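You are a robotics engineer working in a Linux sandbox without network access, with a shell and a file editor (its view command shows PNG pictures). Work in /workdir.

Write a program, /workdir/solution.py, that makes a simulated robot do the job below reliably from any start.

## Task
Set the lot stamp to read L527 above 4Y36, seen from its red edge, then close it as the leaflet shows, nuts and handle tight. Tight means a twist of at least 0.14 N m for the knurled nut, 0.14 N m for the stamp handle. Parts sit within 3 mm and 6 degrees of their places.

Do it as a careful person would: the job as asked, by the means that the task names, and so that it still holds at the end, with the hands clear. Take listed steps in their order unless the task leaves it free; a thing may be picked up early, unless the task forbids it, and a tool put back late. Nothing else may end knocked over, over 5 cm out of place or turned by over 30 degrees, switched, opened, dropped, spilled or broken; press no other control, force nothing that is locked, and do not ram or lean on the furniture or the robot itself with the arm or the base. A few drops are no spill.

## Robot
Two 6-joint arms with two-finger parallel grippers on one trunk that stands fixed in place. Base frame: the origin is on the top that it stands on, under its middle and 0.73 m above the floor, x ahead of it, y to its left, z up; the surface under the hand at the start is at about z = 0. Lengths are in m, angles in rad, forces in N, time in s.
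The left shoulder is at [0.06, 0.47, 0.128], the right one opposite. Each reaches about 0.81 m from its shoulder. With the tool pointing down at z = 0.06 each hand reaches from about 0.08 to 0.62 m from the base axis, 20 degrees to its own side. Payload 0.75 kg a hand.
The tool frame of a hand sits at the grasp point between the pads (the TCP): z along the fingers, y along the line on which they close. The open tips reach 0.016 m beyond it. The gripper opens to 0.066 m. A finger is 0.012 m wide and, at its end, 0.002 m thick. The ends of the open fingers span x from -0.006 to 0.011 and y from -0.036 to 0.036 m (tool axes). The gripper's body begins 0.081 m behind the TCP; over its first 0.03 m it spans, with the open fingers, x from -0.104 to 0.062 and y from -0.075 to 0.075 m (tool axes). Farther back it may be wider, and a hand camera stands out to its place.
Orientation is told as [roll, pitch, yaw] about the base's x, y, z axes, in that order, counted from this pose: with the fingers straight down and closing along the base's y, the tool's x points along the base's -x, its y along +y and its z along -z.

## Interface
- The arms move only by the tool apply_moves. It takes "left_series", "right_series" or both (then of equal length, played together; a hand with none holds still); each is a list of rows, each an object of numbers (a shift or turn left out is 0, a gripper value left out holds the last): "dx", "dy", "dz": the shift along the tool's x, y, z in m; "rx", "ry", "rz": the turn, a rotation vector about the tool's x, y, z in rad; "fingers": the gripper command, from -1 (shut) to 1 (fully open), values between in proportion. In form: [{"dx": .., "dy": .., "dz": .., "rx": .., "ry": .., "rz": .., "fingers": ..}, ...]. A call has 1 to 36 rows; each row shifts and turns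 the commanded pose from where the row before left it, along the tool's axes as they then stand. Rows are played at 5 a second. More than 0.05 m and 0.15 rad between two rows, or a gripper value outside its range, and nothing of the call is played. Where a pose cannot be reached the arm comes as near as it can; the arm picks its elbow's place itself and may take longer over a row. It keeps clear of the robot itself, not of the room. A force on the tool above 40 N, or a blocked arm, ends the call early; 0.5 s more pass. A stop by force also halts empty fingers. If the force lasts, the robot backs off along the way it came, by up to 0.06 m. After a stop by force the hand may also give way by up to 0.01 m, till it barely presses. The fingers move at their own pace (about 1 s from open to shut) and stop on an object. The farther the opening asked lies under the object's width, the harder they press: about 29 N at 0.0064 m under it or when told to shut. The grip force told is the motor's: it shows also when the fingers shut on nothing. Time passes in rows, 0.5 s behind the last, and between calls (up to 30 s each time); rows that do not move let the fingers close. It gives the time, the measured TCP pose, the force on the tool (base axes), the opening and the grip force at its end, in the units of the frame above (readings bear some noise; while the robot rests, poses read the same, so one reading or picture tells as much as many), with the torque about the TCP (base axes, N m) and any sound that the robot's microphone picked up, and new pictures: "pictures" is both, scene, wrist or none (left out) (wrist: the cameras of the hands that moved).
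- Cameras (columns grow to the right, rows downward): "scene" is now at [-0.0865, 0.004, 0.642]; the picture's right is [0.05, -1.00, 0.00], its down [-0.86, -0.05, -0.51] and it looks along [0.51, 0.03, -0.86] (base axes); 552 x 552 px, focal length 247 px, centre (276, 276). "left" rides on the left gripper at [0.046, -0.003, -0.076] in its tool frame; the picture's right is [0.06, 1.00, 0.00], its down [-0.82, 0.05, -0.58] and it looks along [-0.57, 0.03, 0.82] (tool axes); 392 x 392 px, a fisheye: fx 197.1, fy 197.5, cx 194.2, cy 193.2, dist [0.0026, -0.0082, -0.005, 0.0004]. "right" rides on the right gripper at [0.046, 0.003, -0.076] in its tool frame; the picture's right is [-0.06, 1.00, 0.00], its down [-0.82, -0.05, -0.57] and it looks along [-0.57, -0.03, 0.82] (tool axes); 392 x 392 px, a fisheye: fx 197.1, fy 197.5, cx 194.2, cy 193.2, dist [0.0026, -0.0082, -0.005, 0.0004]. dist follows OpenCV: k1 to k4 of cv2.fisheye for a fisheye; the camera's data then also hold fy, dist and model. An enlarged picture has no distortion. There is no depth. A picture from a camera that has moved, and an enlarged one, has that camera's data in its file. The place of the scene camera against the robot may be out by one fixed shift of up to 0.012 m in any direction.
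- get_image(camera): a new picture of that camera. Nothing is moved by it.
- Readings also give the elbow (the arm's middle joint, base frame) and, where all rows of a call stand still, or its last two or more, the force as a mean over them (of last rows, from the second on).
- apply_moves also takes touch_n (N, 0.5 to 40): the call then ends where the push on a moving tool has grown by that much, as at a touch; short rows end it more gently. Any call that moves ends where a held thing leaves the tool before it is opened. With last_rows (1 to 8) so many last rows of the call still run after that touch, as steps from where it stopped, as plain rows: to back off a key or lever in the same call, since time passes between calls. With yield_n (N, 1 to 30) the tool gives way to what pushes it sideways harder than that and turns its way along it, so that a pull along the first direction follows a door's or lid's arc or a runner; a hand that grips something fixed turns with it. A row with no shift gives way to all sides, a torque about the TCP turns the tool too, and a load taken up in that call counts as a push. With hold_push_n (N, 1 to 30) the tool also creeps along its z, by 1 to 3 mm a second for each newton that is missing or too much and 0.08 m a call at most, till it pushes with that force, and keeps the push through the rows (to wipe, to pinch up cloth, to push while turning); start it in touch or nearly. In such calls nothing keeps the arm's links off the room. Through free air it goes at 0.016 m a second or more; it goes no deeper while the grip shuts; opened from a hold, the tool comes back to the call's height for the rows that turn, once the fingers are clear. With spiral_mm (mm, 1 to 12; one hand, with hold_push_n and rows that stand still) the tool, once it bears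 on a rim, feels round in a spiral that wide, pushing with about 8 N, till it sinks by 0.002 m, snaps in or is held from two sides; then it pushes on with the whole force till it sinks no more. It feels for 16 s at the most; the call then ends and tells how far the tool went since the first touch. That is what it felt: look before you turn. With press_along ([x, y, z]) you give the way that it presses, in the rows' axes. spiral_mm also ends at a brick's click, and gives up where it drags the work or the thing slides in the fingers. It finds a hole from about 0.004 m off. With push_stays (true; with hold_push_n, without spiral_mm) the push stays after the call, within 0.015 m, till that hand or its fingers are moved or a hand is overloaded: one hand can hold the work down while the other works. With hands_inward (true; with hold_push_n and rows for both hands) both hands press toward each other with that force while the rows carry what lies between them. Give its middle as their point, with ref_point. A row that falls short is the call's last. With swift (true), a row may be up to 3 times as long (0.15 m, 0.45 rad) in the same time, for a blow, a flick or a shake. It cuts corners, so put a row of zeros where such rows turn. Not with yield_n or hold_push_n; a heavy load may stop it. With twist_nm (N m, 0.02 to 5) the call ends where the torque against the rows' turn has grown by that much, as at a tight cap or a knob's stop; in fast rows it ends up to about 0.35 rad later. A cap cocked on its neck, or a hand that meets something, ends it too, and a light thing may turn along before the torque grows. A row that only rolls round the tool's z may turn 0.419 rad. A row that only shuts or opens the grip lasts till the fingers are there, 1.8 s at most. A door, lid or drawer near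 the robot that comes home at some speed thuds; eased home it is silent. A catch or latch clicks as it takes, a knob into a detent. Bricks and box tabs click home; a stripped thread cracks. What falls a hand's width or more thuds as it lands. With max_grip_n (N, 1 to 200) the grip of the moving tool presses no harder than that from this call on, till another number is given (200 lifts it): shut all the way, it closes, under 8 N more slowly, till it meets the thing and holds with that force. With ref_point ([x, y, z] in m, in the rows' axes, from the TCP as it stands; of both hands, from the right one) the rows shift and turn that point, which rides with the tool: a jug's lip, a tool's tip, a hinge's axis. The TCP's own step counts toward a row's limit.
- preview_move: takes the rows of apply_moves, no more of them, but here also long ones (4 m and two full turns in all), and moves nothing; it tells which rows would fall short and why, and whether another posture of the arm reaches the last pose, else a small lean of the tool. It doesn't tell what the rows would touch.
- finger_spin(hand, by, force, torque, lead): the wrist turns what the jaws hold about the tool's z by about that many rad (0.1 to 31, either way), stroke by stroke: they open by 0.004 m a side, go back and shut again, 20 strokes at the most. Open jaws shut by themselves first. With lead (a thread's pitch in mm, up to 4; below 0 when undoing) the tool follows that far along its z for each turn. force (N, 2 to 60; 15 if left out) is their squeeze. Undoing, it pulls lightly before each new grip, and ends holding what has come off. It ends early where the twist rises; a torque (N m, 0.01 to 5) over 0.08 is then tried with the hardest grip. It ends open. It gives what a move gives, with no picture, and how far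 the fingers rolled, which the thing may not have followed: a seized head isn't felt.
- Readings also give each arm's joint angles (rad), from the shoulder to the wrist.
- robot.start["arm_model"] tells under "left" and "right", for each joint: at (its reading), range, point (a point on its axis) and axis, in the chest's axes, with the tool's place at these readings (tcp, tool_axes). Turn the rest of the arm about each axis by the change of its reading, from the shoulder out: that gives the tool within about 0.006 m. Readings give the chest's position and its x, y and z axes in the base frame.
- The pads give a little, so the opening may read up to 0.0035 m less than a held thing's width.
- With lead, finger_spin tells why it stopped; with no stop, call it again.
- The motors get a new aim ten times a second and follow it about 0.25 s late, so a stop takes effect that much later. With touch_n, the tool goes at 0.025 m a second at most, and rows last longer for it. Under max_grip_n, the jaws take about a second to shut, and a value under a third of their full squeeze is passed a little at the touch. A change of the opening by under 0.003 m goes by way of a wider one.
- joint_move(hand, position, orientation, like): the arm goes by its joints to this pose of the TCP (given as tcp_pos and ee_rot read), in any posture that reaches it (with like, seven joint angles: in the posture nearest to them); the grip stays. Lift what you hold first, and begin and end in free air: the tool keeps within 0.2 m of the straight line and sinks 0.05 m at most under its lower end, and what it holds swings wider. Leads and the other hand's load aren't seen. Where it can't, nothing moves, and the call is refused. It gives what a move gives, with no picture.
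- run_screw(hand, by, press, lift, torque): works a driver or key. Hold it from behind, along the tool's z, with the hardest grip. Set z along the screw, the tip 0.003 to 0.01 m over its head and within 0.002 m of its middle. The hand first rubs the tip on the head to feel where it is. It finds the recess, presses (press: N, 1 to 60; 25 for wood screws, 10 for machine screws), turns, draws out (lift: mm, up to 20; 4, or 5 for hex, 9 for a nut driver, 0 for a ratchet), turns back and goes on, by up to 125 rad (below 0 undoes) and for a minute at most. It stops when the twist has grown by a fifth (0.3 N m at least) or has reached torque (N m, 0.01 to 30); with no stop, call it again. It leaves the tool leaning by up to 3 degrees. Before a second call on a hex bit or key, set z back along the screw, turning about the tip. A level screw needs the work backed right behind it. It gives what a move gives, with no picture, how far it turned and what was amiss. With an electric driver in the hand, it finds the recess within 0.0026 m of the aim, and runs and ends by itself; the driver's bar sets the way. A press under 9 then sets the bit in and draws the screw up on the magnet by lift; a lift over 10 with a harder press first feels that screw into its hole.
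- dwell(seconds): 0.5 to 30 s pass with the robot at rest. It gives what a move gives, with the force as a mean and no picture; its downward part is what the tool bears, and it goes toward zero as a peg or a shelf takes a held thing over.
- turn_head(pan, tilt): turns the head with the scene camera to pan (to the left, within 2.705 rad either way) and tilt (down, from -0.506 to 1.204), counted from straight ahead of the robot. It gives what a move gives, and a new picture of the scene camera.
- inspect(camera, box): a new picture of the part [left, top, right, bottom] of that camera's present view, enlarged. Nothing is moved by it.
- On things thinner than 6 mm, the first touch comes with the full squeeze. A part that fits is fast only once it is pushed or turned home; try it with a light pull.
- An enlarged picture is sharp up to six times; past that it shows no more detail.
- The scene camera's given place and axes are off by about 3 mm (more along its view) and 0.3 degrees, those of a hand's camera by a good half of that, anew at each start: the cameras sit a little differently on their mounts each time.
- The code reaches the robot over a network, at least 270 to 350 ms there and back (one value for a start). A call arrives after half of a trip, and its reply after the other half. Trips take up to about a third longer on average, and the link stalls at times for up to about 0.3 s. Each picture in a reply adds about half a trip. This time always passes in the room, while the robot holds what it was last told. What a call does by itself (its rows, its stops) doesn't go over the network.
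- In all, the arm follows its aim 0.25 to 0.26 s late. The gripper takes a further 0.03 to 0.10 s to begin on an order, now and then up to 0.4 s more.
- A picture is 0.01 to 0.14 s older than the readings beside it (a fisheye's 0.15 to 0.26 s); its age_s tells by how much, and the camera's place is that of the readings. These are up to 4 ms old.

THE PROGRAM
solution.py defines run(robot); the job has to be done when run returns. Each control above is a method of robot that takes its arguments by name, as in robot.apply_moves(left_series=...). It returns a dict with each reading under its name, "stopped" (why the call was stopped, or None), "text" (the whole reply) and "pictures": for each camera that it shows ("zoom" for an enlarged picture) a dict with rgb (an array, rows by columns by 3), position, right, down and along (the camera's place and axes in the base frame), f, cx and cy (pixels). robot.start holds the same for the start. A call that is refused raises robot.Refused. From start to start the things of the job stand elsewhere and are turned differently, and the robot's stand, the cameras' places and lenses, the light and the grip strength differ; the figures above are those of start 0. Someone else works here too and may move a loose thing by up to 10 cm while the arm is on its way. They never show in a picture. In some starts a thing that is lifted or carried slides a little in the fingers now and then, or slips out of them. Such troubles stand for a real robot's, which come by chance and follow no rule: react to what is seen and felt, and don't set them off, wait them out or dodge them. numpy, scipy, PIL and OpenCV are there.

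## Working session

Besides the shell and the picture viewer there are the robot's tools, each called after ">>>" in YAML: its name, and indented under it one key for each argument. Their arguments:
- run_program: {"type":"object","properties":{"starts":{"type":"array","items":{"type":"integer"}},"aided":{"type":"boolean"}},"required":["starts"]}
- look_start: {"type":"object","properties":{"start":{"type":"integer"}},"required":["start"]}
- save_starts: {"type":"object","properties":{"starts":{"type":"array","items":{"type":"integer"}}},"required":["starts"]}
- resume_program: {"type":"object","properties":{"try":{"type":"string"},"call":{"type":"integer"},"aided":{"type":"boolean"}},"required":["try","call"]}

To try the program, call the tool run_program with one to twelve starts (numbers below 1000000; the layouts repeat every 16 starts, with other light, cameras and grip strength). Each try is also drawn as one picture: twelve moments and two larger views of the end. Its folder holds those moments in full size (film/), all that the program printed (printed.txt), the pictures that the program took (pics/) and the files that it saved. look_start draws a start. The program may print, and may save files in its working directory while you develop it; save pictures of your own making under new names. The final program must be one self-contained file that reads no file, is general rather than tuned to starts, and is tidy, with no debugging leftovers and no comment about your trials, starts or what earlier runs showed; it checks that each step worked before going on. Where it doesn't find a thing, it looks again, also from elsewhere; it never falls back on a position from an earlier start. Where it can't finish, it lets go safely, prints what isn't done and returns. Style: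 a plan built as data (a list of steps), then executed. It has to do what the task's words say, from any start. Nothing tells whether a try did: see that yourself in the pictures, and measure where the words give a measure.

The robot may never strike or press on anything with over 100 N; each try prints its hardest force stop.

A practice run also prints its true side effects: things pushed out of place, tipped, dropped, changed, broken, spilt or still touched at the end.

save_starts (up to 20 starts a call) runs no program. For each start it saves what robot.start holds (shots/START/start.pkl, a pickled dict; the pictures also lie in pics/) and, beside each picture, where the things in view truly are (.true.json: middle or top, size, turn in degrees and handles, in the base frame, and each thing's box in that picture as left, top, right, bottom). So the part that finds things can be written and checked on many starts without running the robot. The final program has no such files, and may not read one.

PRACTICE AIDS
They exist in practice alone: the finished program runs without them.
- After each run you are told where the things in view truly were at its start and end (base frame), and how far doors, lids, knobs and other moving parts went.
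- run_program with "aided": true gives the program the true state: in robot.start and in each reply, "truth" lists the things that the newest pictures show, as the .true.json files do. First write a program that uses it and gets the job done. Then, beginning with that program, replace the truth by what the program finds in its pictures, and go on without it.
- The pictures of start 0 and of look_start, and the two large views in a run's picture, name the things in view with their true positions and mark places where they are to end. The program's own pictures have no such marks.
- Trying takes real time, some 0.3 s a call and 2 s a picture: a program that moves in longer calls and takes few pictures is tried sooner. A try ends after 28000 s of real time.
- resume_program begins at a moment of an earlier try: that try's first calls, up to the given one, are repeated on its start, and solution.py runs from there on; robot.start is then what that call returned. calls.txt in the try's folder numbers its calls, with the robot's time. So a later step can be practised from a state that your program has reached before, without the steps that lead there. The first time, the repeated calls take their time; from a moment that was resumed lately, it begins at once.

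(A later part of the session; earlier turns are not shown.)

```bash
cd /workdir; cat src/h_route.py src/i_job.py
```

```text
# ---------------------------------------------------------------- choosing hands and grips

Leg = collections.namedtuple("Leg", "cost hand grip side_room target fitting", defaults=[None] * 5)
MOST_LEAN, MOST_SLANT = 61 * DEG, 16 * DEG          # of the hand: anywhere, and while it fits a part
SIDE_ROOMS = [(8, 6, 0, 0), (6, 3, 0, 0.4), (4, 1, 0, 1.5), (3, 0, -1.5, 4)]  # opening, spare, least room; cost


class Router:
    """Finds how to take a thing to its place, if need be by way of a free spot on the bench."""

    def __init__(self, hands, thing, whim=0.0, seed=0):
        self.hands, self.thing, self.kind, self.bench = hands, thing, thing.kind, hands[0].bench
        self.whims = whim * np.random.default_rng(seed).random(len(self.kind.grips))
        self.known = {}
        sunk = self.bench.floor_at(thing.middle, self.bench.things + [RAILS]) - thing.bottom
        self.start = raised(thing.pose, sunk.clip(0, 6 * MM))  # a sagging arm sees things lower than they lie

    def strain(self, hand, T, grip):
        """How awkward it is for a hand to hold the thing at a pose, and how far the fingers can open there."""
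        tool, span = T @ inv(grip), self.kind.span(grip)
        key = hand.name, span, (tool.round(4) + 0).tobytes()
            self.known[key] = np.inf, 0
            backed = [hand.lifted(tool @ pose(-back * Z), 0) for back in (0.02, 0.05)]
            if all(hand.reaches(near, 0.4) for near in backed + [tool, raised(tool, 0.02)]):
                for side, spare, least, cost in SIDE_ROOMS:
                    if all(hand.room_at(near, span + 2 * (side + spare) * MM, [self.thing]) > least * MM
                           for near in [tool] + backed) and hand.room_at(tool, span, [self.thing]) > least * MM:
                        stretch = np.interp(hand.links.slack(tool), [0.004, 0.015, 0.04], [4, 0.7, 0])
                        self.known[key] = cost + stretch + 0.15 * abs(hand.links.rough(tool)[5]), side * MM
                        break

    def leg(self, start, ends, fitting=False):
        """The best single move from one pose to any of some others."""
        kind, best = self.kind, Leg(np.inf)
        for end in ends:
            ups = np.stack([kind.grips[:, :3, :3] @ T[2, :3] for T in (start, end)])
            leans = np.arccos(-ups[..., 2].clip(-1, 1))
            usable = np.all((leans < MOST_LEAN) & (np.abs(ups[..., 1]) < 0.5), axis=0)
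            costs = np.sum((leans / 0.45) ** 2, axis=0) + self.whims
            if fitting:
                in_view = np.abs(kind.grips[:, 0, 0]) * (kind.shape.high[0] - kind.shape.high[1])
                usable &= (leans[1] < MOST_SLANT) & (kind.span(kind.grips) == kind.width.max()) & (in_view < 0.02)
                costs += 20 * leans[1] + 100 * in_view.clip(0)
            for i in sorted(np.flatnonzero(usable), key=costs.__getitem__):
                for hand in self.hands:
                    slack = hand.links.slack(end @ inv(kind.grips[i])) if fitting else np.inf
                    cost = costs[i] + np.interp(slack, [0.008, 0.02, 0.045], [20, 6, 0])
                    for T in (end, start) if fitting else (start, end):
                        cost += self.strain(hand, T, kind.grips[i])[0] if cost < best.cost else 0
                    if cost < best.cost:
                        best = Leg(cost, hand, kind.grips[i], self.strain(hand, start, kind.grips[i])[1], end, fitting)
        return best

    def spots(self):
        """Free points of the bench top, the roomiest and handiest first."""
        points = np.array([(x, y, 0.004) for x in np.arange(0.1, 0.5, 0.015) for y in np.arange(-0.36, 0.37, 0.015)])
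        room = self.bench.room(points, [self.thing], most=0.05 + self.kind.shape.high[0])
        worth = np.where(room > 0.022 + self.kind.shape.high[1], room - 0.1 * norm(points - 0.26 * X), -np.inf)
        for _ in range(12):
            best = points[worth.argmax()]
            if worth.max() > -np.inf:
                yield best * [1, 1, 0]
            worth[norm(points - best) < 0.055] = -np.inf

    def lays(self, spot, rests):
        """The poses in which the thing can be left at a spot."""
        for rest, yaw in itertools.product(rests, ANY_WAY):
            T = flat(spot, yaw * DEG) @ pose(-carry(rest, self.kind.shape.middle) * [1, 1, 0]) @ rest
            if self.bench.room(carry(T, self.kind.skin), [self.thing]).min() > 0.012:
                yield T

    def first_leg(self, goals):
        """The first move on the best way to any of the goals; with none, the best move to a free spot.

        A thing is put down upright if possible, or else one or two quarter turns from that.
        """
        best = self.leg(self.start, goals, fitting=True)
        rests = [[rest for rest, _ in self.kind.rests if round(rest[2, 2]) == up] for up in (1, 0, -1)]
        for quarters, least in enumerate((3, 60, 120)):
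            for rank, spot in enumerate(self.spots() if best.cost > least else ()):
                onward = list(self.lays(spot, rests[quarters - 1])) if quarters else goals
                for T in self.lays(spot, rests[quarters]):
                    leg = self.leg(self.start, [T])
                    cost = least + 0.15 * rank + leg.cost
                    if cost < best.cost:
                        cost += min(self.leg(T, onward, fitting=onward is goals).cost, 25 + 20 * abs(spot[1]))
                        best = leg._replace(cost=cost) if cost < best.cost else best
                if rank > 2 and best.cost < least + 22:
                    break
        if best.hand is None:
            raise Setback(f"no hand can take the {self.thing}")
        return best

    def unloading(self, hand):
        """Where a hand can put down the thing that it holds."""
        rests = [rest for rest, _ in self.kind.rests]
        for spot in self.spots():
            choices = [(self.strain(hand, T, hand.grip)[0] + tilt_of(T), T) for T in self.lays(spot, rests)
                       if tilt_of(T @ inv(hand.grip)) > np.pi - MOST_LEAN]
            cost, T = min(choices, key=lambda choice: choice[0], default=(np.inf, None))
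            if cost < np.inf:
                return T
        raise Setback(f"there is no room to put down the {self.thing}")


# ---------------------------------------------------------------- the job

VIEWPOINTS = [(0.24, 0, 0, 0), (0.19, 70, 0, 0), (0.22, 140, 20, 40), (0.23, 30, 25, -70),  # distance, yaw,
              (0.26, 0, 30, 0), (0.23, -30, 25, 70), (0.22, -140, 20, -40), (0.19, -70, 0, 0)]  # lean, its side


class Job:
    """The steps of the plan. Each raises Setback unless it has seen or felt that it worked."""

    def __init__(self, robot):
        self.robot, self.bench = robot, Bench()
        self.hands = [Hand(robot, name, self.bench) for name in ("left", "right")]
        self.out = None                            # the hand that is over the bench
        self.head_error = np.zeros(3)              # where the hands find things, less where the head sees them
        self.fitted = {}
        self.attempt = 0

    def bring_out(self, hand):
        if self.out not in (None, hand):
            self.out.park()
        self.out = hand
        return hand

    def hands_near(self, thing):
        return sorted(self.hands, key=lambda hand: abs(norm(thing.middle - hand.links.shoulder) - 0.2))

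    def hand_over(self, thing):
        """A hand that can look at a thing, if possible the one that is out."""
        handy = self.out and norm(thing.middle - self.out.links.shoulder) < 0.55
        return self.out if handy else self.bring_out(self.hands_near(thing)[0])

    def free_hand(self):
        """Put down whatever is in the fingers, or let go of it where it is."""
        hand = self.out
        if hand is None:
            return
        hand.send([], rest=5)
        with contextlib.suppress(Setback):
            if hand.holds():
                hand.rise(0.03)
            else:
                hand.let_go()
        if hand.holds():
            hand.set_down(Router([hand], hand.held).unloading(hand), look=False)

    def recover(self):
        self.free_hand()
        self.look_over()

    # -- getting ready

    def raise_hands(self):
        for hand in self.hands:
            hand.relax()
            hand.go(hand.lifted(hand.tool, 0.28))

    def look_over(self):
        """Find everything on the bench anew, with both arms out of the way."""
        for hand in self.hands:
            hand.park(PARKING[self.attempt // 2 % 2])
        self.out, bench, stamp = None, self.bench, self.bench.stamp
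        survey = Survey(overhead(self.robot), [hand.links.shoulder for hand in self.hands], self.head_error)
        cover, bench.things = bench.cover, []
        bench.fixtures, bench.boards = survey.fixtures(), survey.boards()
        seen = survey.parts(PLATES, bench) if cover is not bench.frame else survey.frame(bench, stamp)
        bench.things = stamp or seen[:1]
        if not bench.things:
            raise Setback("the frame is not to be seen")
        if not stamp:
            bench.frame, bench.frame.seat = seen[0], np.eye(4)
        elif seen:
            poses = [seen[0].pose @ flat([0, 0, 0], turn) for turn in cover.kind.turns]
            T = min(poses, key=lambda T: norm(gap(T, cover.pose)[3:]))
            middle = survey.view.ground(survey.view.project(T[:3, 3]), cover.seat[2, 3])
            bench.move_stamp(cover, flat(middle, yaw_of(T)))
            cover.seen_by = None
        for kind in (PLATES, HANDLES, NUTS, TYPES):
            bench.things += survey.parts(kind, bench) if kind is not bench.cover.kind else []

    def calibrate(self, rank):
        """Look at the frame from several sides to learn how far an arm's readings are out."""
        frame = self.bench.frame
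        hand = self.bring_out(self.hands_near(frame)[rank])
        prior, sightings, fingers_seen = frame.pose, [], False
        hand.offsets, hand.mount = np.zeros(6), hand.seen_mount
        for distance, yaw, lean, side in VIEWPOINTS:
            T = hand.viewpoint(frame.middle, distance, [yaw], lean * DEG * rot(side * DEG * Z) @ -Y, floor=0.085)
            if T is None:
                continue
            hand.travel(T, opening=FULL_OPENING)
            fingers_seen = fingers_seen or hand.find_fingers()
            reach, turn = (0.045, 9) if len(sightings) < 2 else (0.012, 3)
            view = hand.look_round(FRAME, frame.pose, reach / 2)
            guesses = [frame.pose @ flat([0, 0, 0], a * DEG) for a in sorted(range(-turn, turn + 1, 3), key=abs)]
            fit = gauge(view, FRAME, guesses, reach, [0.02] * 3 + [0.1] * 3, hand.hiding(frame))
            if fit.match > 0.5 and fit.count > 150:
                sightings.append((hand.q, view.camera, fit))
                frame.pose, misfit = hand.calibrate(sightings, prior, np.array([3 - rank, 3 - rank, 0.5, 1, 1, 5]) * MM)
                if misfit > 2.5:
                    raise Setback("the frame has moved")
        if len(sightings) < 4:
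            raise Setback(f"the {hand.name} hand's camera did not find the frame")
        if rank == 0:
            self.head_error = gap(frame.pose, prior)[:3] * [1, 1, 0]
            self.bench.shift(self.head_error)

    # -- fitting the parts

    def hunt(self, place):
        """Search the stamp with a hand's camera for a part that the head has not found."""
        bench, kind = self.bench, place.kind
        hand = self.hand_over(bench.frame)
        hand.hover(bench.frame)
        spots = carry(bench.frame.pose, np.array(list(itertools.product(range(-66, 67, 33), (-30, 0, 30), [0]))) * MM)
        hunches = [raised(place.poses(bench.frame)[0], kind.thread)]
        hunches += [pose(spot + bench.floor_at(spot) * Z) for spot in spots]
        for T in hunches:
            thing = hand.make_out(Thing(kind, T))
            if thing.sign == place.sign and thing.sureness() > 1.6 * GOOD_MATCH[kind.shape]:
                break
            if thing.sign is None and thing.match > 0.65 and bench.room(thing.middle[None])[0] > 2 * MM:
                break
        else:
            raise Setback(f"the {place} is not to be seen")
        bench.note(thing)
        return thing

    def choose(self, place):
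        """The loose part for a place; failing that, one whose sign does not show or may have been misread."""
        def rank(thing):
            doubts = sum(norm(blank - thing.middle) < 0.02 for blank in self.bench.blanks)
            return (doubts + 1.5 * (thing.sign != place.sign), thing.legibility,
                    norm(thing.middle - place.poses(self.bench.frame)[0][:3, 3]))

        things = [thing for thing in self.bench.loose if thing.kind is place.kind
                  and (thing.sign == place.sign or not thing.seen_by
                       or thing.sign is None and tilt_of(thing.pose) > 30 * DEG)]
        return min(things, key=rank) if things else self.hunt(place)

    def in_the_way(self, place, wanted):
        """Some other loose thing that lies where a part has to go."""
        kind = place.kind
        body = np.concatenate([kind.shape.middle + share * (kind.skin - kind.shape.middle) for share in (0.3, 0.7, 1)])
        points = carry(place.poses(self.bench.frame)[0], body)
        return next((other for other in self.bench.loose if other is not wanted
                     and other.shape.distance(carry(inv(other.pose), points)).min() < 3 * MM), None)

    def confirm(self, thing, place):
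        """Count a part that is at its place as fitted if it looks so, or else find out how it lies."""
        frame = self.bench.frame
        if thing.kind is not PLATES:
            self.out.examine_stamp()
        if self.out.sits(thing, place):
            thing.pose = raised(place.nearest(frame, thing.pose), thing.thread_left)
            thing.seat, self.fitted[place] = inv(frame.pose) @ thing.pose, thing
        else:
            self.out.scout(thing)

    def fit(self, place):
        """Take the right part to its place, turning it or passing it on by way of the bench where need be."""
        for _ in range(16):
            if place in self.fitted:
                return self.fitted[place]
            wanted = self.choose(place)
            thing = self.in_the_way(place, wanted) or wanted
            goals = place.poses(self.bench.frame) if thing is wanted else []
            if not thing.seen_by:
                self.hand_over(thing).scout(thing)
            else:
                leg = Router(self.hands, thing, whim=min(0.5 * self.attempt, 2), seed=self.attempt).first_leg(goals)
                hand = self.bring_out(leg.hand)
                hand.pick(thing, leg.grip, leg.side_room)
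                if leg.fitting:
                    hand.insert(place, leg.target)
                else:
                    hand.set_down(leg.target)
            for _ in range(2):
                if goals and place not in self.fitted and norm(gap(thing.pose, goals[0])[:3]) < 0.02:
                    self.confirm(thing, place)
        raise Setback(f"the {place} does not get to its place")

    def check(self, places):
        """Look over some fitted parts, and see again to those that do not sit right."""
        hand = self.hand_over(self.bench.frame)
        hand.hover(self.bench.frame)
        hand.examine_stamp()
        for place, thing in list(self.fitted.items()):
            if place in places and not hand.sits(thing, place):
                del self.fitted[place]
                thing.seat = thing.seen_by = None
        for place in places:
            self.fit(place)

    def turner(self, thing):
        hand = max(self.hands, key=lambda hand: len(hand.rolls(thing)) * (1.3 if hand is self.out else 1))
        if len(hand.rolls(thing)) < 6:
            raise Setback(f"no hand can turn the {thing}")
        return self.bring_out(hand)

    def screw(self, place, twist, short=-np.inf):
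        if self.attempt and place in self.fitted:
            self.check([place])
        thing = self.fit(place)
        self.turner(thing).screw(thing, place, twist, short)

    def relieve(self, place, other):
        """Ease the other nut, which levers the plate up against this one, and then tighten this one."""
        thing = self.fit(other)
        self.turner(thing).unscrew(thing, 2.0)
        self.screw(place, TIGHT)


SNUG, TIGHT = 0.11, 0.14 + 0.1                     # N m; tight leaves a margin for the wrist's friction
LETTERING = [Place(TYPES, (x, y, 0), sign) for (x, y), sign in zip(POCKETS, "L527" "4Y36")]
BACK = Place(PLATES, (0, 0, 28))
FIRST_NUT, SECOND_NUT = (Place(NUTS, (x, y, 34)) for x, y in STUDS)
GRIP = Place(HANDLES, (0, 0, 48))

PLAN = [
    ("raise the hands", Job.raise_hands),
    ("look over the bench", Job.look_over),
    ("calibrate the nearer arm", Job.calibrate, 0),
    ("calibrate the other arm", Job.calibrate, 1),
    *[(f"set the {place.sign}", Job.fit, place) for place in LETTERING],
    ("proofread the types", Job.check, LETTERING),
    ("put on the back plate", Job.fit, BACK),
    # Either nut alone would lever the plate off the types, so they come down by turns.
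    ("run the first nut nearly down", Job.screw, FIRST_NUT, SNUG, 0.2 * MM),
    ("run the second nut down", Job.screw, SECOND_NUT, SNUG),
    ("ease the second nut and tighten the first", Job.relieve, FIRST_NUT, SECOND_NUT),
    ("tighten the second nut", Job.screw, SECOND_NUT, TIGHT),
    ("tighten the first nut once more", Job.screw, FIRST_NUT, TIGHT),
    ("screw the handle tight", Job.screw, GRIP, TIGHT),
]
ATTEMPTS = 8


def carry_out(job, title, action, *arguments):
    for job.attempt in range(ATTEMPTS):
        try:
            if job.attempt:
                job.recover()
            action(job, *arguments)
            return True
        except (Setback, job.robot.Refused) as trouble:
            print(f"Could not {title}: {trouble}.")
    return False


def run(robot):
    job = Job(robot)
    undone = list(itertools.dropwhile(lambda step: carry_out(job, *step), PLAN))
    for tidy in [job.free_hand] * bool(undone) + [hand.park for hand in job.hands]:
        try:
            tidy()
        except (Setback, robot.Refused) as trouble:
            print(f"While clearing the hands: {trouble}.")
    print("Not done: " + "; ".join(step[0] for step in undone) if undone else "The stamp is set and closed.")
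```

```bash
cd /workdir; cat src/e_signs.py; ls dev; cat dev/sv.py; grep -h PROBE runs/021_*/out.txt
```

```text
# ---------------------------------------------------------------- telling the parts in a picture

SIGN_ART = {"L5274Y": """
    .##+........ .+########.. ...+####+... .#########+. ......###+.. ##+......##+
    .##+........ .+########.. ..########.. .#########+. .....+###+.. +##.....+##+
    .##+........ .+##........ .+##+..+##+. .......+##+. .....####+.. .##+....##+.
    .##+........ .+##........ .+##....##+. .......+#+.. ....##+##+.. .+##+..+##..
    .##+........ .+##........ ........##+. ......+##... ...+#+.##+.. ..##+..##+..
    .##+........ .+#######+.. .......+##.. ......##+... ...##..##+.. ..+##+###...
    .##+........ .+########.. ......+##+.. .....+##.... ..##+..##+.. ...+####+...
    .##+........ .+++...+##+. .....+##+... .....##+.... .+#+...##+.. ....###+....
    .##+........ ........###. ....###+.... ....+##..... .##....##+.. ....+##+....
    .##+........ ........###. ...###+..... ....##+..... +##########+ ....+##.....
    .##+........ .+++....###. ..###+...... ...+##+..... +##########+ ....+##.....
    .###........ .###+..+##+. .+##+....... ...+##...... ......+##+.. ....+##.....
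    .##########+ .+########.. .#########+. ...###...... .......##+.. ....+##.....
    .##########+ ..+#####+... .##########. ...###...... .......##+.. ....+##.....
""", "3689M": """
    ...#####+... ...+####+... ..+######... ..+#####+... ............
    ..########.. ..+#######.. .+###++###.. .+###+###+.. ###.....+##+
    .###...+##.. ..##+..+##+. .###...+##.. .###...###.. ###+....###+
    .+++...+##+. .+##........ .###...+##+. .##+....##+. ####....###+
    .......+##.. .+##........ .+##...+##.. .##+....##+. ##+#...+#+#+
    ......+##+.. .##+.+##+... ..###++##+.. .##+...+##+. ##+#+..##+#+
    ....+###+... .#########.. ...#####+... .###+..###+. ##.#+..#++#+
    ....+####+.. .###+..+##+. .+##+.+###.. ..########+. ##.##.+#.+#+
    .......+##+. .###....###. .##+....##+. ...+##+.##+. ##.+#+##.+#+
    ........##+. .###....###. .##+....##+. ........##+. ##..###+.+#+
    .##+....##+. .+##....###. .##+....##+. ..++...+##.. ##..###..+#+
    .###...+##+. ..##+..+##+. .###...+##+. .+##..+##+.. ##..+##..+#+
    .+########.. ..+#######.. .+#######+.. ..#######... ++...+....+.
    ..+#####+... ...+####+... ...+####+... ...+###+.... ............
"""}


def sign_template(rows):
    """An underlined sign as printed on a type's back, at two pixels to the millimetre."""
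    ink = np.pad([[".+#".index(mark) for mark in row] for row in rows + [mark * 12 for mark in "..+#"]], [(1,), (2,)])
    return -cv2.GaussianBlur(cv2.resize(ink.astype(np.float32), None, fx=2, fy=2), (0, 0), 0.7)


SIGNS = {sign: sign_template(art.split()[i::len(signs)]) for signs, art in SIGN_ART.items()
         for i, sign in enumerate(signs)}
LEGIBLE = 0.75
GOOD_MATCH = {FRAME: 0.4, TYPE: 0.38, PLATE: 0.38, NUT: 0.35, HANDLE: 0.25, STUD: 0.35, COLLAR_ON_TOP: 0.15}


def read_sign(view, T):
    """How well the back of a type matches a sign, that sign, and the pose in which it reads upright."""
    if unit(view.eye - T[:3, 3]) @ T[:3, 2] < 0.35:
        return 0, None, T
    back = np.dstack(np.broadcast_arrays(np.arange(-9.75, 10, 0.5), np.arange(11.75, -12, -0.5)[:, None], 28)) * MM
    readings = []
    for turn in np.arange(4) * 90 * DEG:
        turned = T @ flat([0, 0, 0], turn)
        face = cv2.GaussianBlur(view.colours(carry(turned, back)).mean(-1), (0, 0), 0.7)
        face /= cv2.blur(cv2.morphologyEx(face, cv2.MORPH_CLOSE, np.ones((11, 11))), (5, 5)) + 1
        for sign, template in SIGNS.items():
            _, score, _, (column, row) = cv2.minMaxLoc(cv2.matchTemplate(face, template, cv2.TM_CCOEFF_NORMED))
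            readings.append((score, sign, turned @ pose(np.array([column - 4, 4 - row, 0]) * 0.5 * MM)))
    return max(readings, key=lambda reading: reading[0])


def spread_in(axes, shifts, turns):
    """A covariance of poses, from standard deviations in millimetres and degrees along some axes."""
    root = np.kron(np.eye(2), axes[:3, :3]) * np.r_[np.array(shifts) * MM, np.array(turns) * DEG]
    return root @ root.T


def at_rest(height=1.0, lean=0.3):
    return spread_in(np.eye(3), (4, 4, height), (lean, lean, 5))


def measure(view, shape, guesses, reach, spread, others=(), keep=2):
    """The best fit of a shape near any of the guessed poses."""
    wide = max(4, 1.2 * MM * view.scale(carry(guesses[0], shape.middle)))
    fits = [refine(view, shape, T, spread, others, wide) for _, T in sweep(view, shape, guesses, reach, others, keep)]
    fit = max(fits, key=lambda fit: fit.match, default=Fit(guesses[0]))
    return refine(view, shape, fit.pose, spread, others) if fit.match else fit


def gauge(view, shape, guesses, reach, spread, others=()):
    """Measure, with fresh starts from nearer and farther off, since parallel edges can trap a fit."""
    fit = first = measure(view, shape, guesses, reach, spread, others)
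    if fit.match < 0.6:
        fit = first = measure(view, shape, guesses, reach, spread, others, keep=8)
    ray = unit(carry(first.pose, shape.middle) - view.eye)
    for depth in (-5, 5) + (-12, 12) * int(first.match < 0.6):
        other = measure(view, shape, [pose(depth * MM * ray) @ first.pose], 3 * MM, spread, others, keep=1)
        fit = other if other.match > fit.match + 0.04 else fit
    return fit


def way_up(view, T):
    """The pose of a nut that lies flat. Its outline is the same either way up; from near by, the collar tells."""
    over = pose(16 * MM * Z, rot(np.pi * X))
    T = T if T[2, 2] > 0 else T @ over
    collar = refine(view, COLLAR_ON_TOP, T, [0.4 * MM] * 3 + [0.1 * DEG] * 3)
    return T @ over if collar.match > GOOD_MATCH[COLLAR_ON_TOP] and view.scale(T[:3, 3]) > 2.5 / MM else T


def recognise(view, kind, pixel, floor, reach, spread, others=()):
    """The part of some kind that shows near a pixel, in whichever way it rests."""
    found = []
    for rest, yaws in kind.rests:
        top = carry(rest, kind.shape.middle) * [1, 1, 0] + carry(rest, kind.shape.corners)[:, 2].max() * kind.bulk * Z
        there = view.ground(pixel, floor + top[2])
        guesses = [flat(there, yaw) @ pose(-top) @ rest for yaw in yaws]
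        fit = measure(view, kind.shape, guesses, reach, spread, others, keep=3)
        score, sign, T = read_sign(view, fit.pose) if kind is TYPES else (0, None, None)
        if score > LEGIBLE:
            fit = refine(view, TYPE, T, spread, others)
            found.append(Thing(kind, fit.pose, fit.match, sign, score))
            if tilt_of(T) < 20 * DEG and fit.match > GOOD_MATCH[TYPE]:
                break
        elif kind is NUTS and len(yaws) == 1:
            found.append(Thing(kind, way_up(view, fit.pose), fit.match))
        else:
            found.append(Thing(kind, fit.pose, fit.match))
    return max(found, key=Thing.sureness)
_e.py
cq.py
creep.py
data.py
e1.py
e19.py
e2.py
e20.py
e21.py
e22.py
e23.py
e24.py
e25.py
e3.py
e4.py
e5.py
e6.py
e7.py
e8.py
ed.py
fits.py
ik1.py
ik2.py
kin.py
leads.py
lib.py
logw.py
m.py
mkstate.py
more.json
o.sh
pc.py
plot.py
probe.py
s1.py
shapeopt.py
state.py
sum.sh
sv.py
t1.py
t10.py
t11.py
t12.py
t13.py
t14.py
t15.py
t16.py
t17.py
t18.py
t19.py
t2.py
t20.py
t21.py
t22.py
t23.py
t24.py
t25.py
t26.py
t27.py
t3.py
t30.py
t31.py
t32.py
t33.py
t34.py
t35.py
t4.py
t40.py
t41.py
t42.py
t43.py
t44.py
t45.py
t46.py
t47.py
t48.py
t49.py
t5.py
t50.py
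t51.py
t52.py
t53.py
t54.py
t55.py
t56.py
t6.py
t60.py
t61.py
t62.py
t63.py
t64.py
t65.py
t66.py
t67.py
t68.py
t69.py
t7.py
t70.py
t71.py
t72.py
t73.py
t8.py
t9.py
tr.py
tracew.py
tw.py
x_base.py
xc.py
from lib import *
import time
SIGN=dict(two='2',three='3',four='4',five='5',six='6',seven='7',eight='8',nine='9',l='L',y='Y',m='M')
RUNS=[f'015_start{s}' for s in (32,34,36,38,39,40,41,42,43,47)]
class Replay:
    def __init__(s,run,after=0):
        F=sorted(glob.glob(f'/workdir/runs/{run}/pics/*.png'),key=lambda p:int(os.path.basename(p).split('_')[0]))
        i=[i for i,f in enumerate(F) if 'scene' in f and not os.path.basename(f).startswith('000')][after];s.F=iter(F[i:])
    def turn_head(s,**k):return {'pictures':{'scene':pic(next(s.F))}}
    def inspect(s,**k):return {'pictures':{'zoom':pic(next(s.F))}}
def top(run,after=0):
    c=f'/tmp/top_{run}_{after}.pkl'
    if not os.path.exists(c):
        v=overhead(Replay(run,after));pickle.dump((dict(rgb=v.rgb.clip(0,255).round().astype(np.uint8),f=v.f,cx=v.centre[0]+.5,cy=v.centre[1]+.5),v.camera),open(c,'wb'))
    return View(*pickle.load(open(c,'rb')))
def alltruth(run):
    out=[]
    for n,k,r in log(run):
        tr=r.get('truth') or [];tr=tr['things'] if isinstance(tr,dict) else tr
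        for t in tr:
            if 'centre' in t and not any(o['name']==t['name'] and norm(np.subtract(o['centre'],t['centre']))<.004 for o in out):out.append(t)
    return out
def old(run):
    c=f'/tmp/top_{run}_0.pkl'
    if os.path.exists(c):return
    M=mosaic(pics(run));camera=pose(M["position"], np.stack([-Y, -X, -Z], axis=1));cy,cx=(BENCH_HIGH-camera[:2,3])*OVERHEAD_SCALE;h,w=((BENCH_HIGH-BENCH_LOW)*OVERHEAD_SCALE).astype(int);j=dict(f=camera[2,3]*OVERHEAD_SCALE,cx=cx,cy=cy)
    j['rgb']=cv2.warpPerspective(M['rgb'],lens_matrix(j)@camera[:3,:3].T@camera_pose(M)[:3,:3]@np.linalg.inv(lens_matrix(M)),(w,h),flags=cv2.INTER_CUBIC);pickle.dump((j,camera),open(c,'wb'))
    [1155 t2255] PROBE nut 9:0.0 14:0.0 3:0.0 11:0.0 6:0.0 14:0.0 11:0.0 12:0.0 3:0.0 8:0.0 8:0.0 2:0.0 -2:0.0 8:0.0
    [1182 t2299] PROBE nut 25:0.0 28:0.0 26:0.0 25:0.0 25:0.0 28:0.0 25:0.0 24:0.0 21:0.0 28:0.0 14:0.0 24:0.0 20:0.0 25:0.0
    [1200 t2330] PROBE handle 19:1.0 29:1.0 34:1.0 37:1.0 44:1.0
    [1156 t2339] PROBE nut 4:0.0 4:0.0 9:0.0 6:0.0 3:0.0 -1:0.0 -2:0.0 -2:0.0 -7:0.0 0:0.0 -0:0.0 1:0.0 5:0.0 13:0.0
    [1181 t2388] PROBE nut 11:0.0 21:0.0 25:1.0 25:1.0 22:2.0 29:2.0 29:3.0 24:3.0 27:3.0 27:4.0
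    [1197 t2414] PROBE handle 11:0.0 24:0.0 49:0.0
    [1184 t2434] PROBE nut -0:0.0 -6:0.0 0:0.0 1:0.0 -5:0.0 -6:0.0 2:0.0 -12:0.0 5:0.0 3:0.0 5:0.0 12:-1.0 5:-1.0 2:-1.0
    [1209 t2478] PROBE nut -1:0.0 -0:0.0 0:0.0 -3:0.0 -1:0.0 0:0.0 -3:0.0 -7:0.0 -3:-1.0 -8:-1.0 -8:-1.0 1:-1.0 3:-1.0 5:-1.0
    [1234 t2523] PROBE handle 20:0.0 32:0.0 39:0.0 35:0.0 37:0.0 36:0.0 34:0.0 36:0.0 37:0.0 31:0.0 31:0.0 28:0.0 37:0.0 30:0.0
    [1235 t2381] PROBE nut 10:0.0 32:0.0 31:0.0 34:0.0 33:0.0 37:0.0 46:0.0
    [1256 t2415] PROBE nut 16:0.0 29:0.0 29:1.0 32:2.0 29:2.0 29:3.0 28:3.0 38:4.0
    [1272 t2441] PROBE handle 12:0.0 26:0.0 47:-1.0
    [1145 t2280] PROBE nut -8:0.0 -6:-1.0 -3:-1.0 -3:-1.0 -1:-1.0 1:-1.0 0:-1.0 8:-1.0 10:-1.0 15:-1.0 21:-1.0 21:-1.0 25:0.0 24:0.0
    [1173 t2331] PROBE nut -8:0.0 -5:0.0 -2:0.0 -3:0.0 -7:0.0 -4:0.0 -3:-1.0 -10:-1.0 -4:-1.0 -16:0.0 -11:0.0 -10:-1.0 -2:-1.0 5:-1.0
    [1193 t2365] PROBE handle 21:0.0 25:0.0 26:1.0 30:0.0 28:1.0 40:1.0 40:1.0 47:1.0
    [1159 t2317] PROBE nut 18:0.0 30:0.0 30:0.0 23:0.0 22:0.0 26:0.0 21:0.0 20:0.0 17:0.0 20:0.0 19:0.0 17:0.0 18:0.0 10:0.0
    [1182 t2356] PROBE nut 4:0.0 8:1.0 13:1.0 22:1.0 17:1.0 26:2.0 22:2.0 26:2.0 22:3.0 25:3.0 27:4.0
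    [1198 t2382] PROBE handle 12:1.0 25:1.0 50:1.0
    [1217 t2359] PROBE nut 3:0.0 -0:0.0 10:-1.0 10:-1.0 6:-1.0 11:-1.0 17:-1.0 18:-1.0 16:0.0 16:1.0 14:1.0 18:2.0 10:3.0 16:4.0
    [1241 t2401] PROBE nut 2:0.0 1:0.0 -8:0.0 2:0.0 -3:0.0 -0:0.0 2:0.0 0:0.0 -3:0.0 -5:0.0 -8:0.0 -3:0.0 -8:0.0 -8:0.0
    [1257 t2428] PROBE handle 16:0.0 30:0.0 43:0.0
    [1320 t2566] PROBE nut 13:0.0 15:0.0 16:0.0 16:0.0 12:0.0 12:0.0 15:0.0 17:0.0 12:0.0 16:0.0 8:0.0 10:0.0 11:0.0 8:0.0
    [1347 t2615] PROBE nut -3:0.0 -2:0.0 4:0.0 6:0.0 2:0.0 0:0.0 0:0.0 0:0.0 2:0.0 1:0.0 0:0.0 -8:0.0 -5:0.0 2:0.0
    [1372 t2660] PROBE handle 18:0.0 31:0.0 38:0.0 35:0.0 34:0.0 38:0.0 33:0.0 33:0.0 35:0.0 33:0.0 35:0.0 31:0.0 42:0.0 40:0.0
```

```bash
cd /workdir; cat dev/logw.py dev/tracew.py dev/probe.py; cat dev/sum.sh dev/o.sh; ls runs | tail -15; du -sh runs; df -h /workdir; free -m
```

```text
import pickle, sys, io, traceback
class Log:
    def __init__(s,robot):
        s.r=robot;s.log=[];s.start=robot.start;s.Refused=robot.Refused;s.n=0;s.t=0
        s.add('start',{},robot.start)
    def add(s,name,kw,r):
        d={k:v for k,v in r.items() if k!='pictures'};d['n']=s.n;s.t=r.get('time',s.t)
        d['pictures']={c:{k:v for k,v in p.items() if k!='rgb'} for c,p in (r.get('pictures') or {}).items()}
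        s.log.append((name,kw,d))
    def note(s,**k): s.log.append(('note',dict(k,n=s.n),{}))
    def __getattr__(s,name):
        def f(**kw):
            s.n+=1;r=getattr(s.r,name)(**kw);s.add(name,kw,r);return r
        return f
    def save(s): pickle.dump(s.log,open('log.pkl','wb'))
np.set_printoptions(precision=2,suppress=True,linewidth=200)
def show6(v): return '[%.2f %.2f %.2f | %.2f %.2f %.2f]'%(*(v[:3]/MM),*(v[3:]/DEG))
def logged(main):
    def run(robot):
        global LOG
        LOG=Log(robot);old=sys.stdout;sys.stdout=open('out.txt','w',buffering=1)
        try: main(LOG)
        except Exception: traceback.print_exc(file=sys.stdout);old.write('CRASH '+traceback.format_exc()[-300:])
        finally: sys.stdout.close();sys.stdout=old;LOG.save()
    return run


import time as _time, base64, zlib
_G=globals()
def _nm(s): return next((k for k,v in _G.items() if v is s),'?')
def things_of(r):
    tr=r.get('truth') or [];tr=tr['things'] if isinstance(tr,dict) else tr
    return [t for t in tr if 'foot_top_z' in t]
def _extra(r): return [l for l in r['text'].split('\n') if not l.startswith(('time','left_','right_','chest','head','truth','left joints','right joints'))]
def _at(): return '[%d t%.0f]'%(LOG.n,LOG.t)
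def _logged(fn):
    def new(view,shape,guesses,reach,spread,others=(),**k):
        f=fn(view,shape,guesses,reach,spread,others,**k);by=sys._getframe(1).f_code.co_name
        if len(view.rgb)<600 and by!='gauge':
            if by=='examine':by=sys._getframe(2).f_code.co_name
            print('   ',_at(),by,_nm(shape),'m%.2f n%d'%(f.match,f.count),show6(gap(f.pose,guesses[0])))
            LOG.note(tag=_nm(shape),cam=view.camera,pose=f.pose,guesses=guesses,reach=reach,spread=spread,others=[(_nm(s),T) for s,T in others],blur=view.blur,clear=zlib.compress(np.packbits(view.clear).tobytes()),match=f.match,by=by)
        return f
    return new
measure,gauge=_logged(measure),_logged(gauge)
def _true(thing):
    for n,k,r in LOG.log[::-1]:
        if things_of(r):
            c=[t for t in things_of(r) if thing.kind.name in t['name']];t=min(c,key=lambda t:norm(thing.middle-t['centre']),default=None)
            return 'true %s %s y%.0f t%.0f'%(t['name'][:9],(np.array(t['centre'])/MM).round(),t['yaw'],t['tilt']) if t else ''
    return ''
def _after(cls,name,text):
    old=getattr(cls,name)
    def new(s,*a,**k):
        r=old(s,*a,**k);t=text(s,r,*a)
        if t:print('  ',_at(),name,t)
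        return r
    setattr(cls,name,new)
def _F(h): return 'o%.1f F%s M%.2f'%(h.opening/MM,np.array(h.reply[h.name+'_force']),h.twist)
def _th(t): return '%s %s y%.0f t%.0f'%(t,(t.middle/MM).round(),yaw_of(t.pose)/DEG,tilt_of(t.pose)/DEG)
_after(Router,'first_leg',lambda s,g,goals:'%s %s c%.1f side %d lean %d,%d %s'%(_th(s.thing),g.hand.name,g.cost,g.side_room/MM,*[180.5-tilt_of(T@inv(g.grip))/DEG for T in (s.thing.pose,g.target)],'FIT' if g.fitting else g.target[:2,3]))
_after(Hand,'scout',lambda h,r,t:h.name+' '+_th(t)+' '+_true(t))
_after(Hand,'pick',lambda h,r,t,g,s:_F(h)+show6(gap(h.grip,g)))
_after(Hand,'aim',lambda h,r,m:show6(gap(h.links.forward(h.lowering(m[2,3])+h.offsets)@h.grip,m))+' z%.1f'%(gap(h.tool@h.grip,m)[2]/MM))
_after(Hand,'push_home',lambda h,r,G:'%s %s %s %s'%(h.held.kind.name,r,show6(gap(h.tool@h.grip,G)),_F(h)))
_after(Hand,'sits',lambda h,r,t,p:'%s %s %s'%(r,t,_true(t)))
_M=[]
_after(Hand,'stroke',lambda h,r,t,*a:_M.append('%.0f'%(100*h.twist)))
def _wind(h,r,t,*a):
    s='%s roll %.2f left %.2f z %.1f %s %s M %s'%(r,h.roll,t.thread_left/MM,t.seat[2,3]/MM,_F(h),_true(t),' '.join(_M));_M.clear();return s
_after(Hand,'wind',_wind);_after(Hand,'unscrew',_wind)
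_after(Hand,'set_down',lambda h,r,*a:'done')
_after(Arm,'take',lambda h,r,reply:' '.join(_extra(reply))[:200] if LOG.n else '')
_after(Job,'look_over',lambda j,r:'; '.join(_th(t) for t in [j.bench.frame]+j.bench.loose))
_after(Job,'calibrate',lambda j,r,*a:'%s %s %s %s %s'%(j.out.name,j.out.offsets/DEG,show6(gap(j.out.seen_mount,j.out.read_mount)),show6(gap(j.out.mount,j.out.seen_mount)),j.head_error/MM))
class _P(pickle.Pickler):
    def persistent_id(s,o):
        if o is LOG:return 'LOG'
        if isinstance(o,(Kind,Shape,Place)) or (isinstance(o,type) and _G.get(o.__name__) is o):
            return ('L',LETTERING.index(o)) if isinstance(o,Place) and o.sign else _nm(o)
class _U(pickle.Unpickler):
    def persistent_load(s,i): return LETTERING[i[1]] if isinstance(i,tuple) else _G[i]
_carry=carry_out
def carry_out(job,title,*a):
    keep=[(h.reply,h.lens) for h in job.hands]
    for h in job.hands:h.reply=None;h.lens=dict(h.lens,rgb=[0]*392)
    b=io.BytesIO();_P(b).dump(job);LOG.note(state=base64.b64encode(zlib.compress(b.getvalue())).decode(),title=title)
    for h,k in zip(job.hands,keep):h.reply,h.lens=k
    print('==',_at(),title,'cpu %.0f'%_time.process_time());LOG.save()
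    if title==_G.get('STOP'):raise KeyboardInterrupt
    return _carry(job,title,*a)
_run=run
@logged
def run(robot):
    global Job,PLAN
    if 'STATE' in _G:
        job=_U(io.BytesIO(zlib.decompress(base64.b64decode(STATE)))).load();LOG.n=CALL
        PLAN=PLAN[[s[0] for s in PLAN].index(TITLE):];real=Job
        real.__new__=lambda c,*a:job;real.__init__=lambda *a:None
    try:_run(robot)
    except KeyboardInterrupt:pass


def _yaw(thing):
    for n,k,r in LOG.log[::-1]:
        if things_of(r):
            c=[t for t in things_of(r) if thing.kind.name in t['name']];t=min(c,key=lambda t:norm(thing.middle-t['centre']),default=None)
            f=[t for t in things_of(r) if 'back' in t['name']]
            return (t['yaw']-f[0]['yaw']) if t and f else np.nan
def _probe(job,place):
    thing=job.fitted[place];h=job.turner(thing);rolls=h.rolls(thing);r0=rolls[len(rolls)//3]
    h.reach_round(thing,r0);h.regrip(thing,r0);y0=_yaw(thing);out=[];r0=h.roll
    for i in range(1,15):
        h.follow([h.upright(thing,r0+0.012*i,3*MM)],rest=3);d=wrap((y0-_yaw(thing))*DEG)/DEG
        out.append('%.0f:%.1f'%(100*h.twist,d))
        if d>4 or h.twist>0.42:break
    print('   ',_at(),'PROBE',place,' '.join(out));h.let_go()
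PLAN+=[('probe %d'%i,_probe,p) for i,p in enumerate((FIRST_NUT,SECOND_NUT,GRIP))]
#!/bin/bash
for d in /workdir/runs/$1_*; do f=$d/out.txt; [ -f $f ] || f=$d/printed.txt; echo "#### $(basename $d) pushes ok/fail $(grep -c 'push_home.*True' $f)/$(grep -c 'push_home.*False' $f) sitsFalse $(grep -c 'sits False' $f)"; awk 'match($0,/\[[0-9]+ t/){n=substr($0,RSTART+1,RLENGTH-3)+0} /Could not|Not done|set and closed|Traceback|While clear/{print n,$0}' $f | sed 's/; the commanded pose.*//' | cut -c1-140; done
#!/bin/bash
# o.sh RUN from to [exclude]
awk -v a=$2 -v b=$3 'match($0,/\[[0-9]+ t/){n=substr($0,RSTART+1,RLENGTH-3)+0} n>=a&&n<=b' /workdir/runs/$1/out.txt | grep -v -E "${4:-recognise|track|pick (PLATE|NUT|HANDLE|TYPE)}" | sed 's/look_over \(.\{130\}\).*/look_over \1/; s/true knurled n//; s/true stamp han//; s/^ *//; s/; the commanded pose.*//; s/ t[0-9]*\]/]/' | cut -c1-150
020_start110
020_start111
020_start96
021_start113
021_start114
021_start115
021_start117
021_start118
021_start121
021_start122
021_start123
021_start124
021_start125
021_start126
021_start127
3.2G	runs
Filesystem      Size  Used Avail Use% Mounted on
/dev/vda        252G  4.8G   77G   6% /
               total        used        free      shared  buff/cache   available
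Mem:            3984         371        3320          13         531        3613
Swap:              0           0           0
```

```bash
cd /workdir/dev; cat tw.py; python3 tw.py 021 tighten ease 2>&1 | cut -c1-400 | head -90
```

```text
from pc import *
def curves(run,titles=('run the second','ease','tighten','screw the handle')):
    L=log(run);T=[(k['n'],k['title']) for nm,k,r in L if nm=='note' and 'title' in k]+[(1e9,'')]
    for (a,title),(b,_) in zip(T,T[1:]):
        if not title.startswith(titles):continue
        J=job_at(L,a);name='handle' if 'handle' in title else 'nut';out=[];prev=None
        for nm,k,r in L:
            if nm!='apply_moves' or not a<r['n']<=b:continue
            h=J.hands['right_series' in k];h.take(r);p=carry(h.tool,PAD)
            t=min([t for t in things_of(r) if name in t['name']],key=lambda t:norm(p-t['centre']),default=None)
            f=[t for t in things_of(r) if 'back' in t['name']]
            if t is None or not f or h.opening>(0.023 if name=='nut' else 0.039):
                prev=None
                if out and out[-1]!='|':out.append('|')
                continue
            cur=(h.roll,(f[0]['yaw']-t['yaw'])*DEG)
            if prev is None:p0=p
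            elif abs(cur[0]-prev[0])>0.008:out.append('%.0f/%.0f:%.0f(%.1f x%.0f)'%((cur[0]-prev[0])/DEG,wrap(cur[1]-prev[1])/DEG,h.twist*100,h.opening/MM-19*(1+(name!='nut')),(p-p0)@h.tool[:3,0]/MM))
            prev=cur
        print(run[9:],title[:18],' '.join(out[-int(os.environ.get("N",9)):]))
if __name__=='__main__':
    for d in sorted(glob.glob('../runs/%s*'%sys.argv[1])):curves(os.path.basename(d),tuple(sys.argv[2:]))
113 ease the second nu 2/0:26(1.9 x-2) 2/0:25(1.9 x-2) 3/0:14(1.9 x-3) 7/0:15(1.5 x-3) 7/-1:4(0.8 x-3) | 10/0:15(0.4 x-0) 6/0:32(1.0 x-0) |
113 tighten the second 9/9:6(0.6 x1) 9/9:11(0.6 x1) 8/8:13(0.6 x1) 7/6:30(0.6 x1) 2/1:30(0.8 x1) 2/2:33(0.8 x1) 2/1:38(0.8 x1) 1/1:38(0.8 x1) |
113 tighten the first  | 4/0:-13(1.0 x-1) 9/0:23(0.6 x-1) 4/0:21(0.8 x-1) 3/0:45(1.2 x-1) 1/0:39(1.3 x-1) 2/0:34(1.5 x-1) 2/0:31(1.5 x-1) |
114 ease the second nu 9/4:15(0.6 x1) 6/6:29(0.6 x0) 2/2:32(0.6 x0) 1/1:28(0.6 x0) 2/1:30(0.6 x0) 3/3:10(0.6 x0) 9/8:13(0.6 x0) 7/5:44(0.6 x1) |
114 tighten the second 4/1:15(1.8 x1) 7/0:10(1.4 x1) 9/0:-1(0.6 x1) 8/2:32(0.6 x2) 1/1:28(0.6 x2) 2/2:38(0.6 x2) 1/1:37(0.6 x2) 1/1:35(0.6 x2) |
114 tighten the first  9/0:12(0.6 x1) 7/0:40(0.8 x2) 1/0:40(1.0 x2) 1/0:38(1.0 x2) 1/0:38(1.2 x2) 1/0:36(1.4 x2) |
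115 ease the second nu 4/2:25(0.8 x0) 4/4:10(0.8 x0) 9/9:9(0.8 x1) 8/5:29(1.1 x1) 2/0:33(1.5 x1) 2/0:37(1.5 x1) 2/0:39(1.5 x2) 2/0:32(1.8 x2) |
115 tighten the second 8/2:10(1.8 x2) 9/1:6(1.8 x1) 10/0:-0(1.1 x-1) 9/2:9(0.5 x-2) 9/9:12(0.5 x-2) 8/6:24(0.5 x-2) 3/1:42(0.8 x-2) 1/1:47(0.8 x-2) |
115 tighten the first  5/0:22(1.8 x1) 4/0:20(1.8 x0) 5/0:15(1.8 x1) 7/0:-2(1.1 x1) 8/0:29(0.5 x0) 2/0:35(0.8 x0) 1/0:30(0.8 x-0) 2/0:29(1.1 x-1) |
118 ease the second nu 9/6:23(0.4 x-1) 4/3:27(0.4 x-2) 2/2:27(0.4 x-2) 2/1:29(0.4 x-2) 2/2:28(0.4 x-2) 2/1:30(0.4 x-2) 2/2:31(0.4 x-2) 2/1:30(0.4 x-2) |
118 tighten the second 4/3:26(0.4 x3) 2/2:23(0.4 x3) 3/3:34(0.4 x3) 2/2:21(0.4 x3) 3/3:34(0.4 x3) 1/1:36(0.4 x3) 1/1:32(0.5 x3) 2/1:30(0.5 x3) |
118 tighten the first  10/9:9(0.4 x0) 8/1:38(1.2 x1) 1/-1:39(1.3 x1) 2/0:32(1.3 x2) 1/0:33(1.5 x2) 1/0:37(1.6 x2) |
121 ease the second nu 6/6:27(0.6 x-0) 3/1:24(0.6 x-0) 3/3:30(0.6 x-0) 2/2:29(0.6 x-0) 2/1:24(0.6 x-0) 3/4:32(0.9 x-0) 2/1:31(0.9 x-0) 2/1:30(0.9 x-0) |
121 tighten the second 3/3:27(0.6 x1) 2/2:28(0.6 x1) 2/2:29(0.6 x1) 1/1:29(0.6 x1) 1/1:32(0.6 x1) 1/2:32(0.6 x1) 1/1:29(0.6 x1) 1/1:33(0.6 x1) |
121 tighten the first  5/0:27(1.7 x1) 3/0:18(1.7 x2) 6/0:13(1.7 x1) 9/0:-2(1.4 x1) 10/0:-0(0.6 x1) 8/0:47(0.9 x1) 1/0:35(0.9 x1) 1/0:36(1.2 x1) |
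125 ease the second nu 2/2:25(0.7 x1) 3/3:25(0.7 x1) 3/2:34(0.7 x1) 2/2:26(0.7 x1) 3/2:34(0.7 x1) 2/2:35(0.7 x1) 1/1:37(0.7 x1) 2/1:35(0.7 x1) |
125 tighten the second 8/6:25(0.4 x0) 3/2:33(0.7 x0) 1/2:29(0.7 x0) 1/1:36(0.7 x0) 2/1:28(0.7 x0) 1/1:37(0.7 x0) |
125 tighten the first  5/0:16(1.8 x1) 7/0:13(1.5 x1) 8/0:-6(1.0 x2) 8/0:36(0.7 x1) 1/0:39(0.7 x1) 1/0:46(0.7 x1) 1/0:39(1.0 x1) 1/0:36(1.0 x1) |
126 ease the second nu 3/3:26(0.6 x2) 3/2:30(0.6 x2) 2/2:26(0.6 x2) 2/2:30(0.6 x2) 2/2:26(0.6 x2) 2/2:31(0.6 x2) 2/2:30(0.6 x2) 1/1:31(0.6 x2) |
126 tighten the second 5/5:18(1.2 x1) 6/5:17(1.2 x0) 6/7:15(1.2 x-0) 7/7:12(1.2 x-0) 8/8:12(1.2 x-0) 8/1:22(1.9 x-1) 4/0:33(1.9 x-2) 2/0:27(1.9 x-2) |
126 tighten the first  4/0:18(1.9 x-0) 6/2:14(1.9 x-1) 7/0:10(1.5 x-2) 9/-2:7(0.4 x-1) 9/9:17(0.4 x-2) 6/5:10(0.6 x-2) 9/5:18(0.8 x-1) 5/2:35(0.8 x-1) |
127 ease the second nu 2/0:19(1.7 x1) 5/0:15(1.7 x2) 7/0:13(2.0 x1) 8/0:6(1.7 x1) 9/0:1(0.6 x2) 8/0:37(0.6 x4) | 2/0:29(0.9 x0) |
127 tighten the second 8/0:11(2.0 x-1) 9/0:-1(1.4 x-1) 9/0:8(0.6 x-0) 9/9:16(0.6 x0) 6/6:25(0.6 x0) 3/2:24(0.6 x0) 4/3:20(0.6 x0) 5/4:31(0.6 x0) |
127 tighten the first  6/0:30(1.4 x-0) 2/0:26(1.7 x0) 2/0:23(1.7 x0) 4/0:14(2.0 x0) 8/0:11(2.0 x1) 9/0:4(1.4 x1) 9/0:14(0.6 x2) 6/0:32(0.9 x3) |
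```

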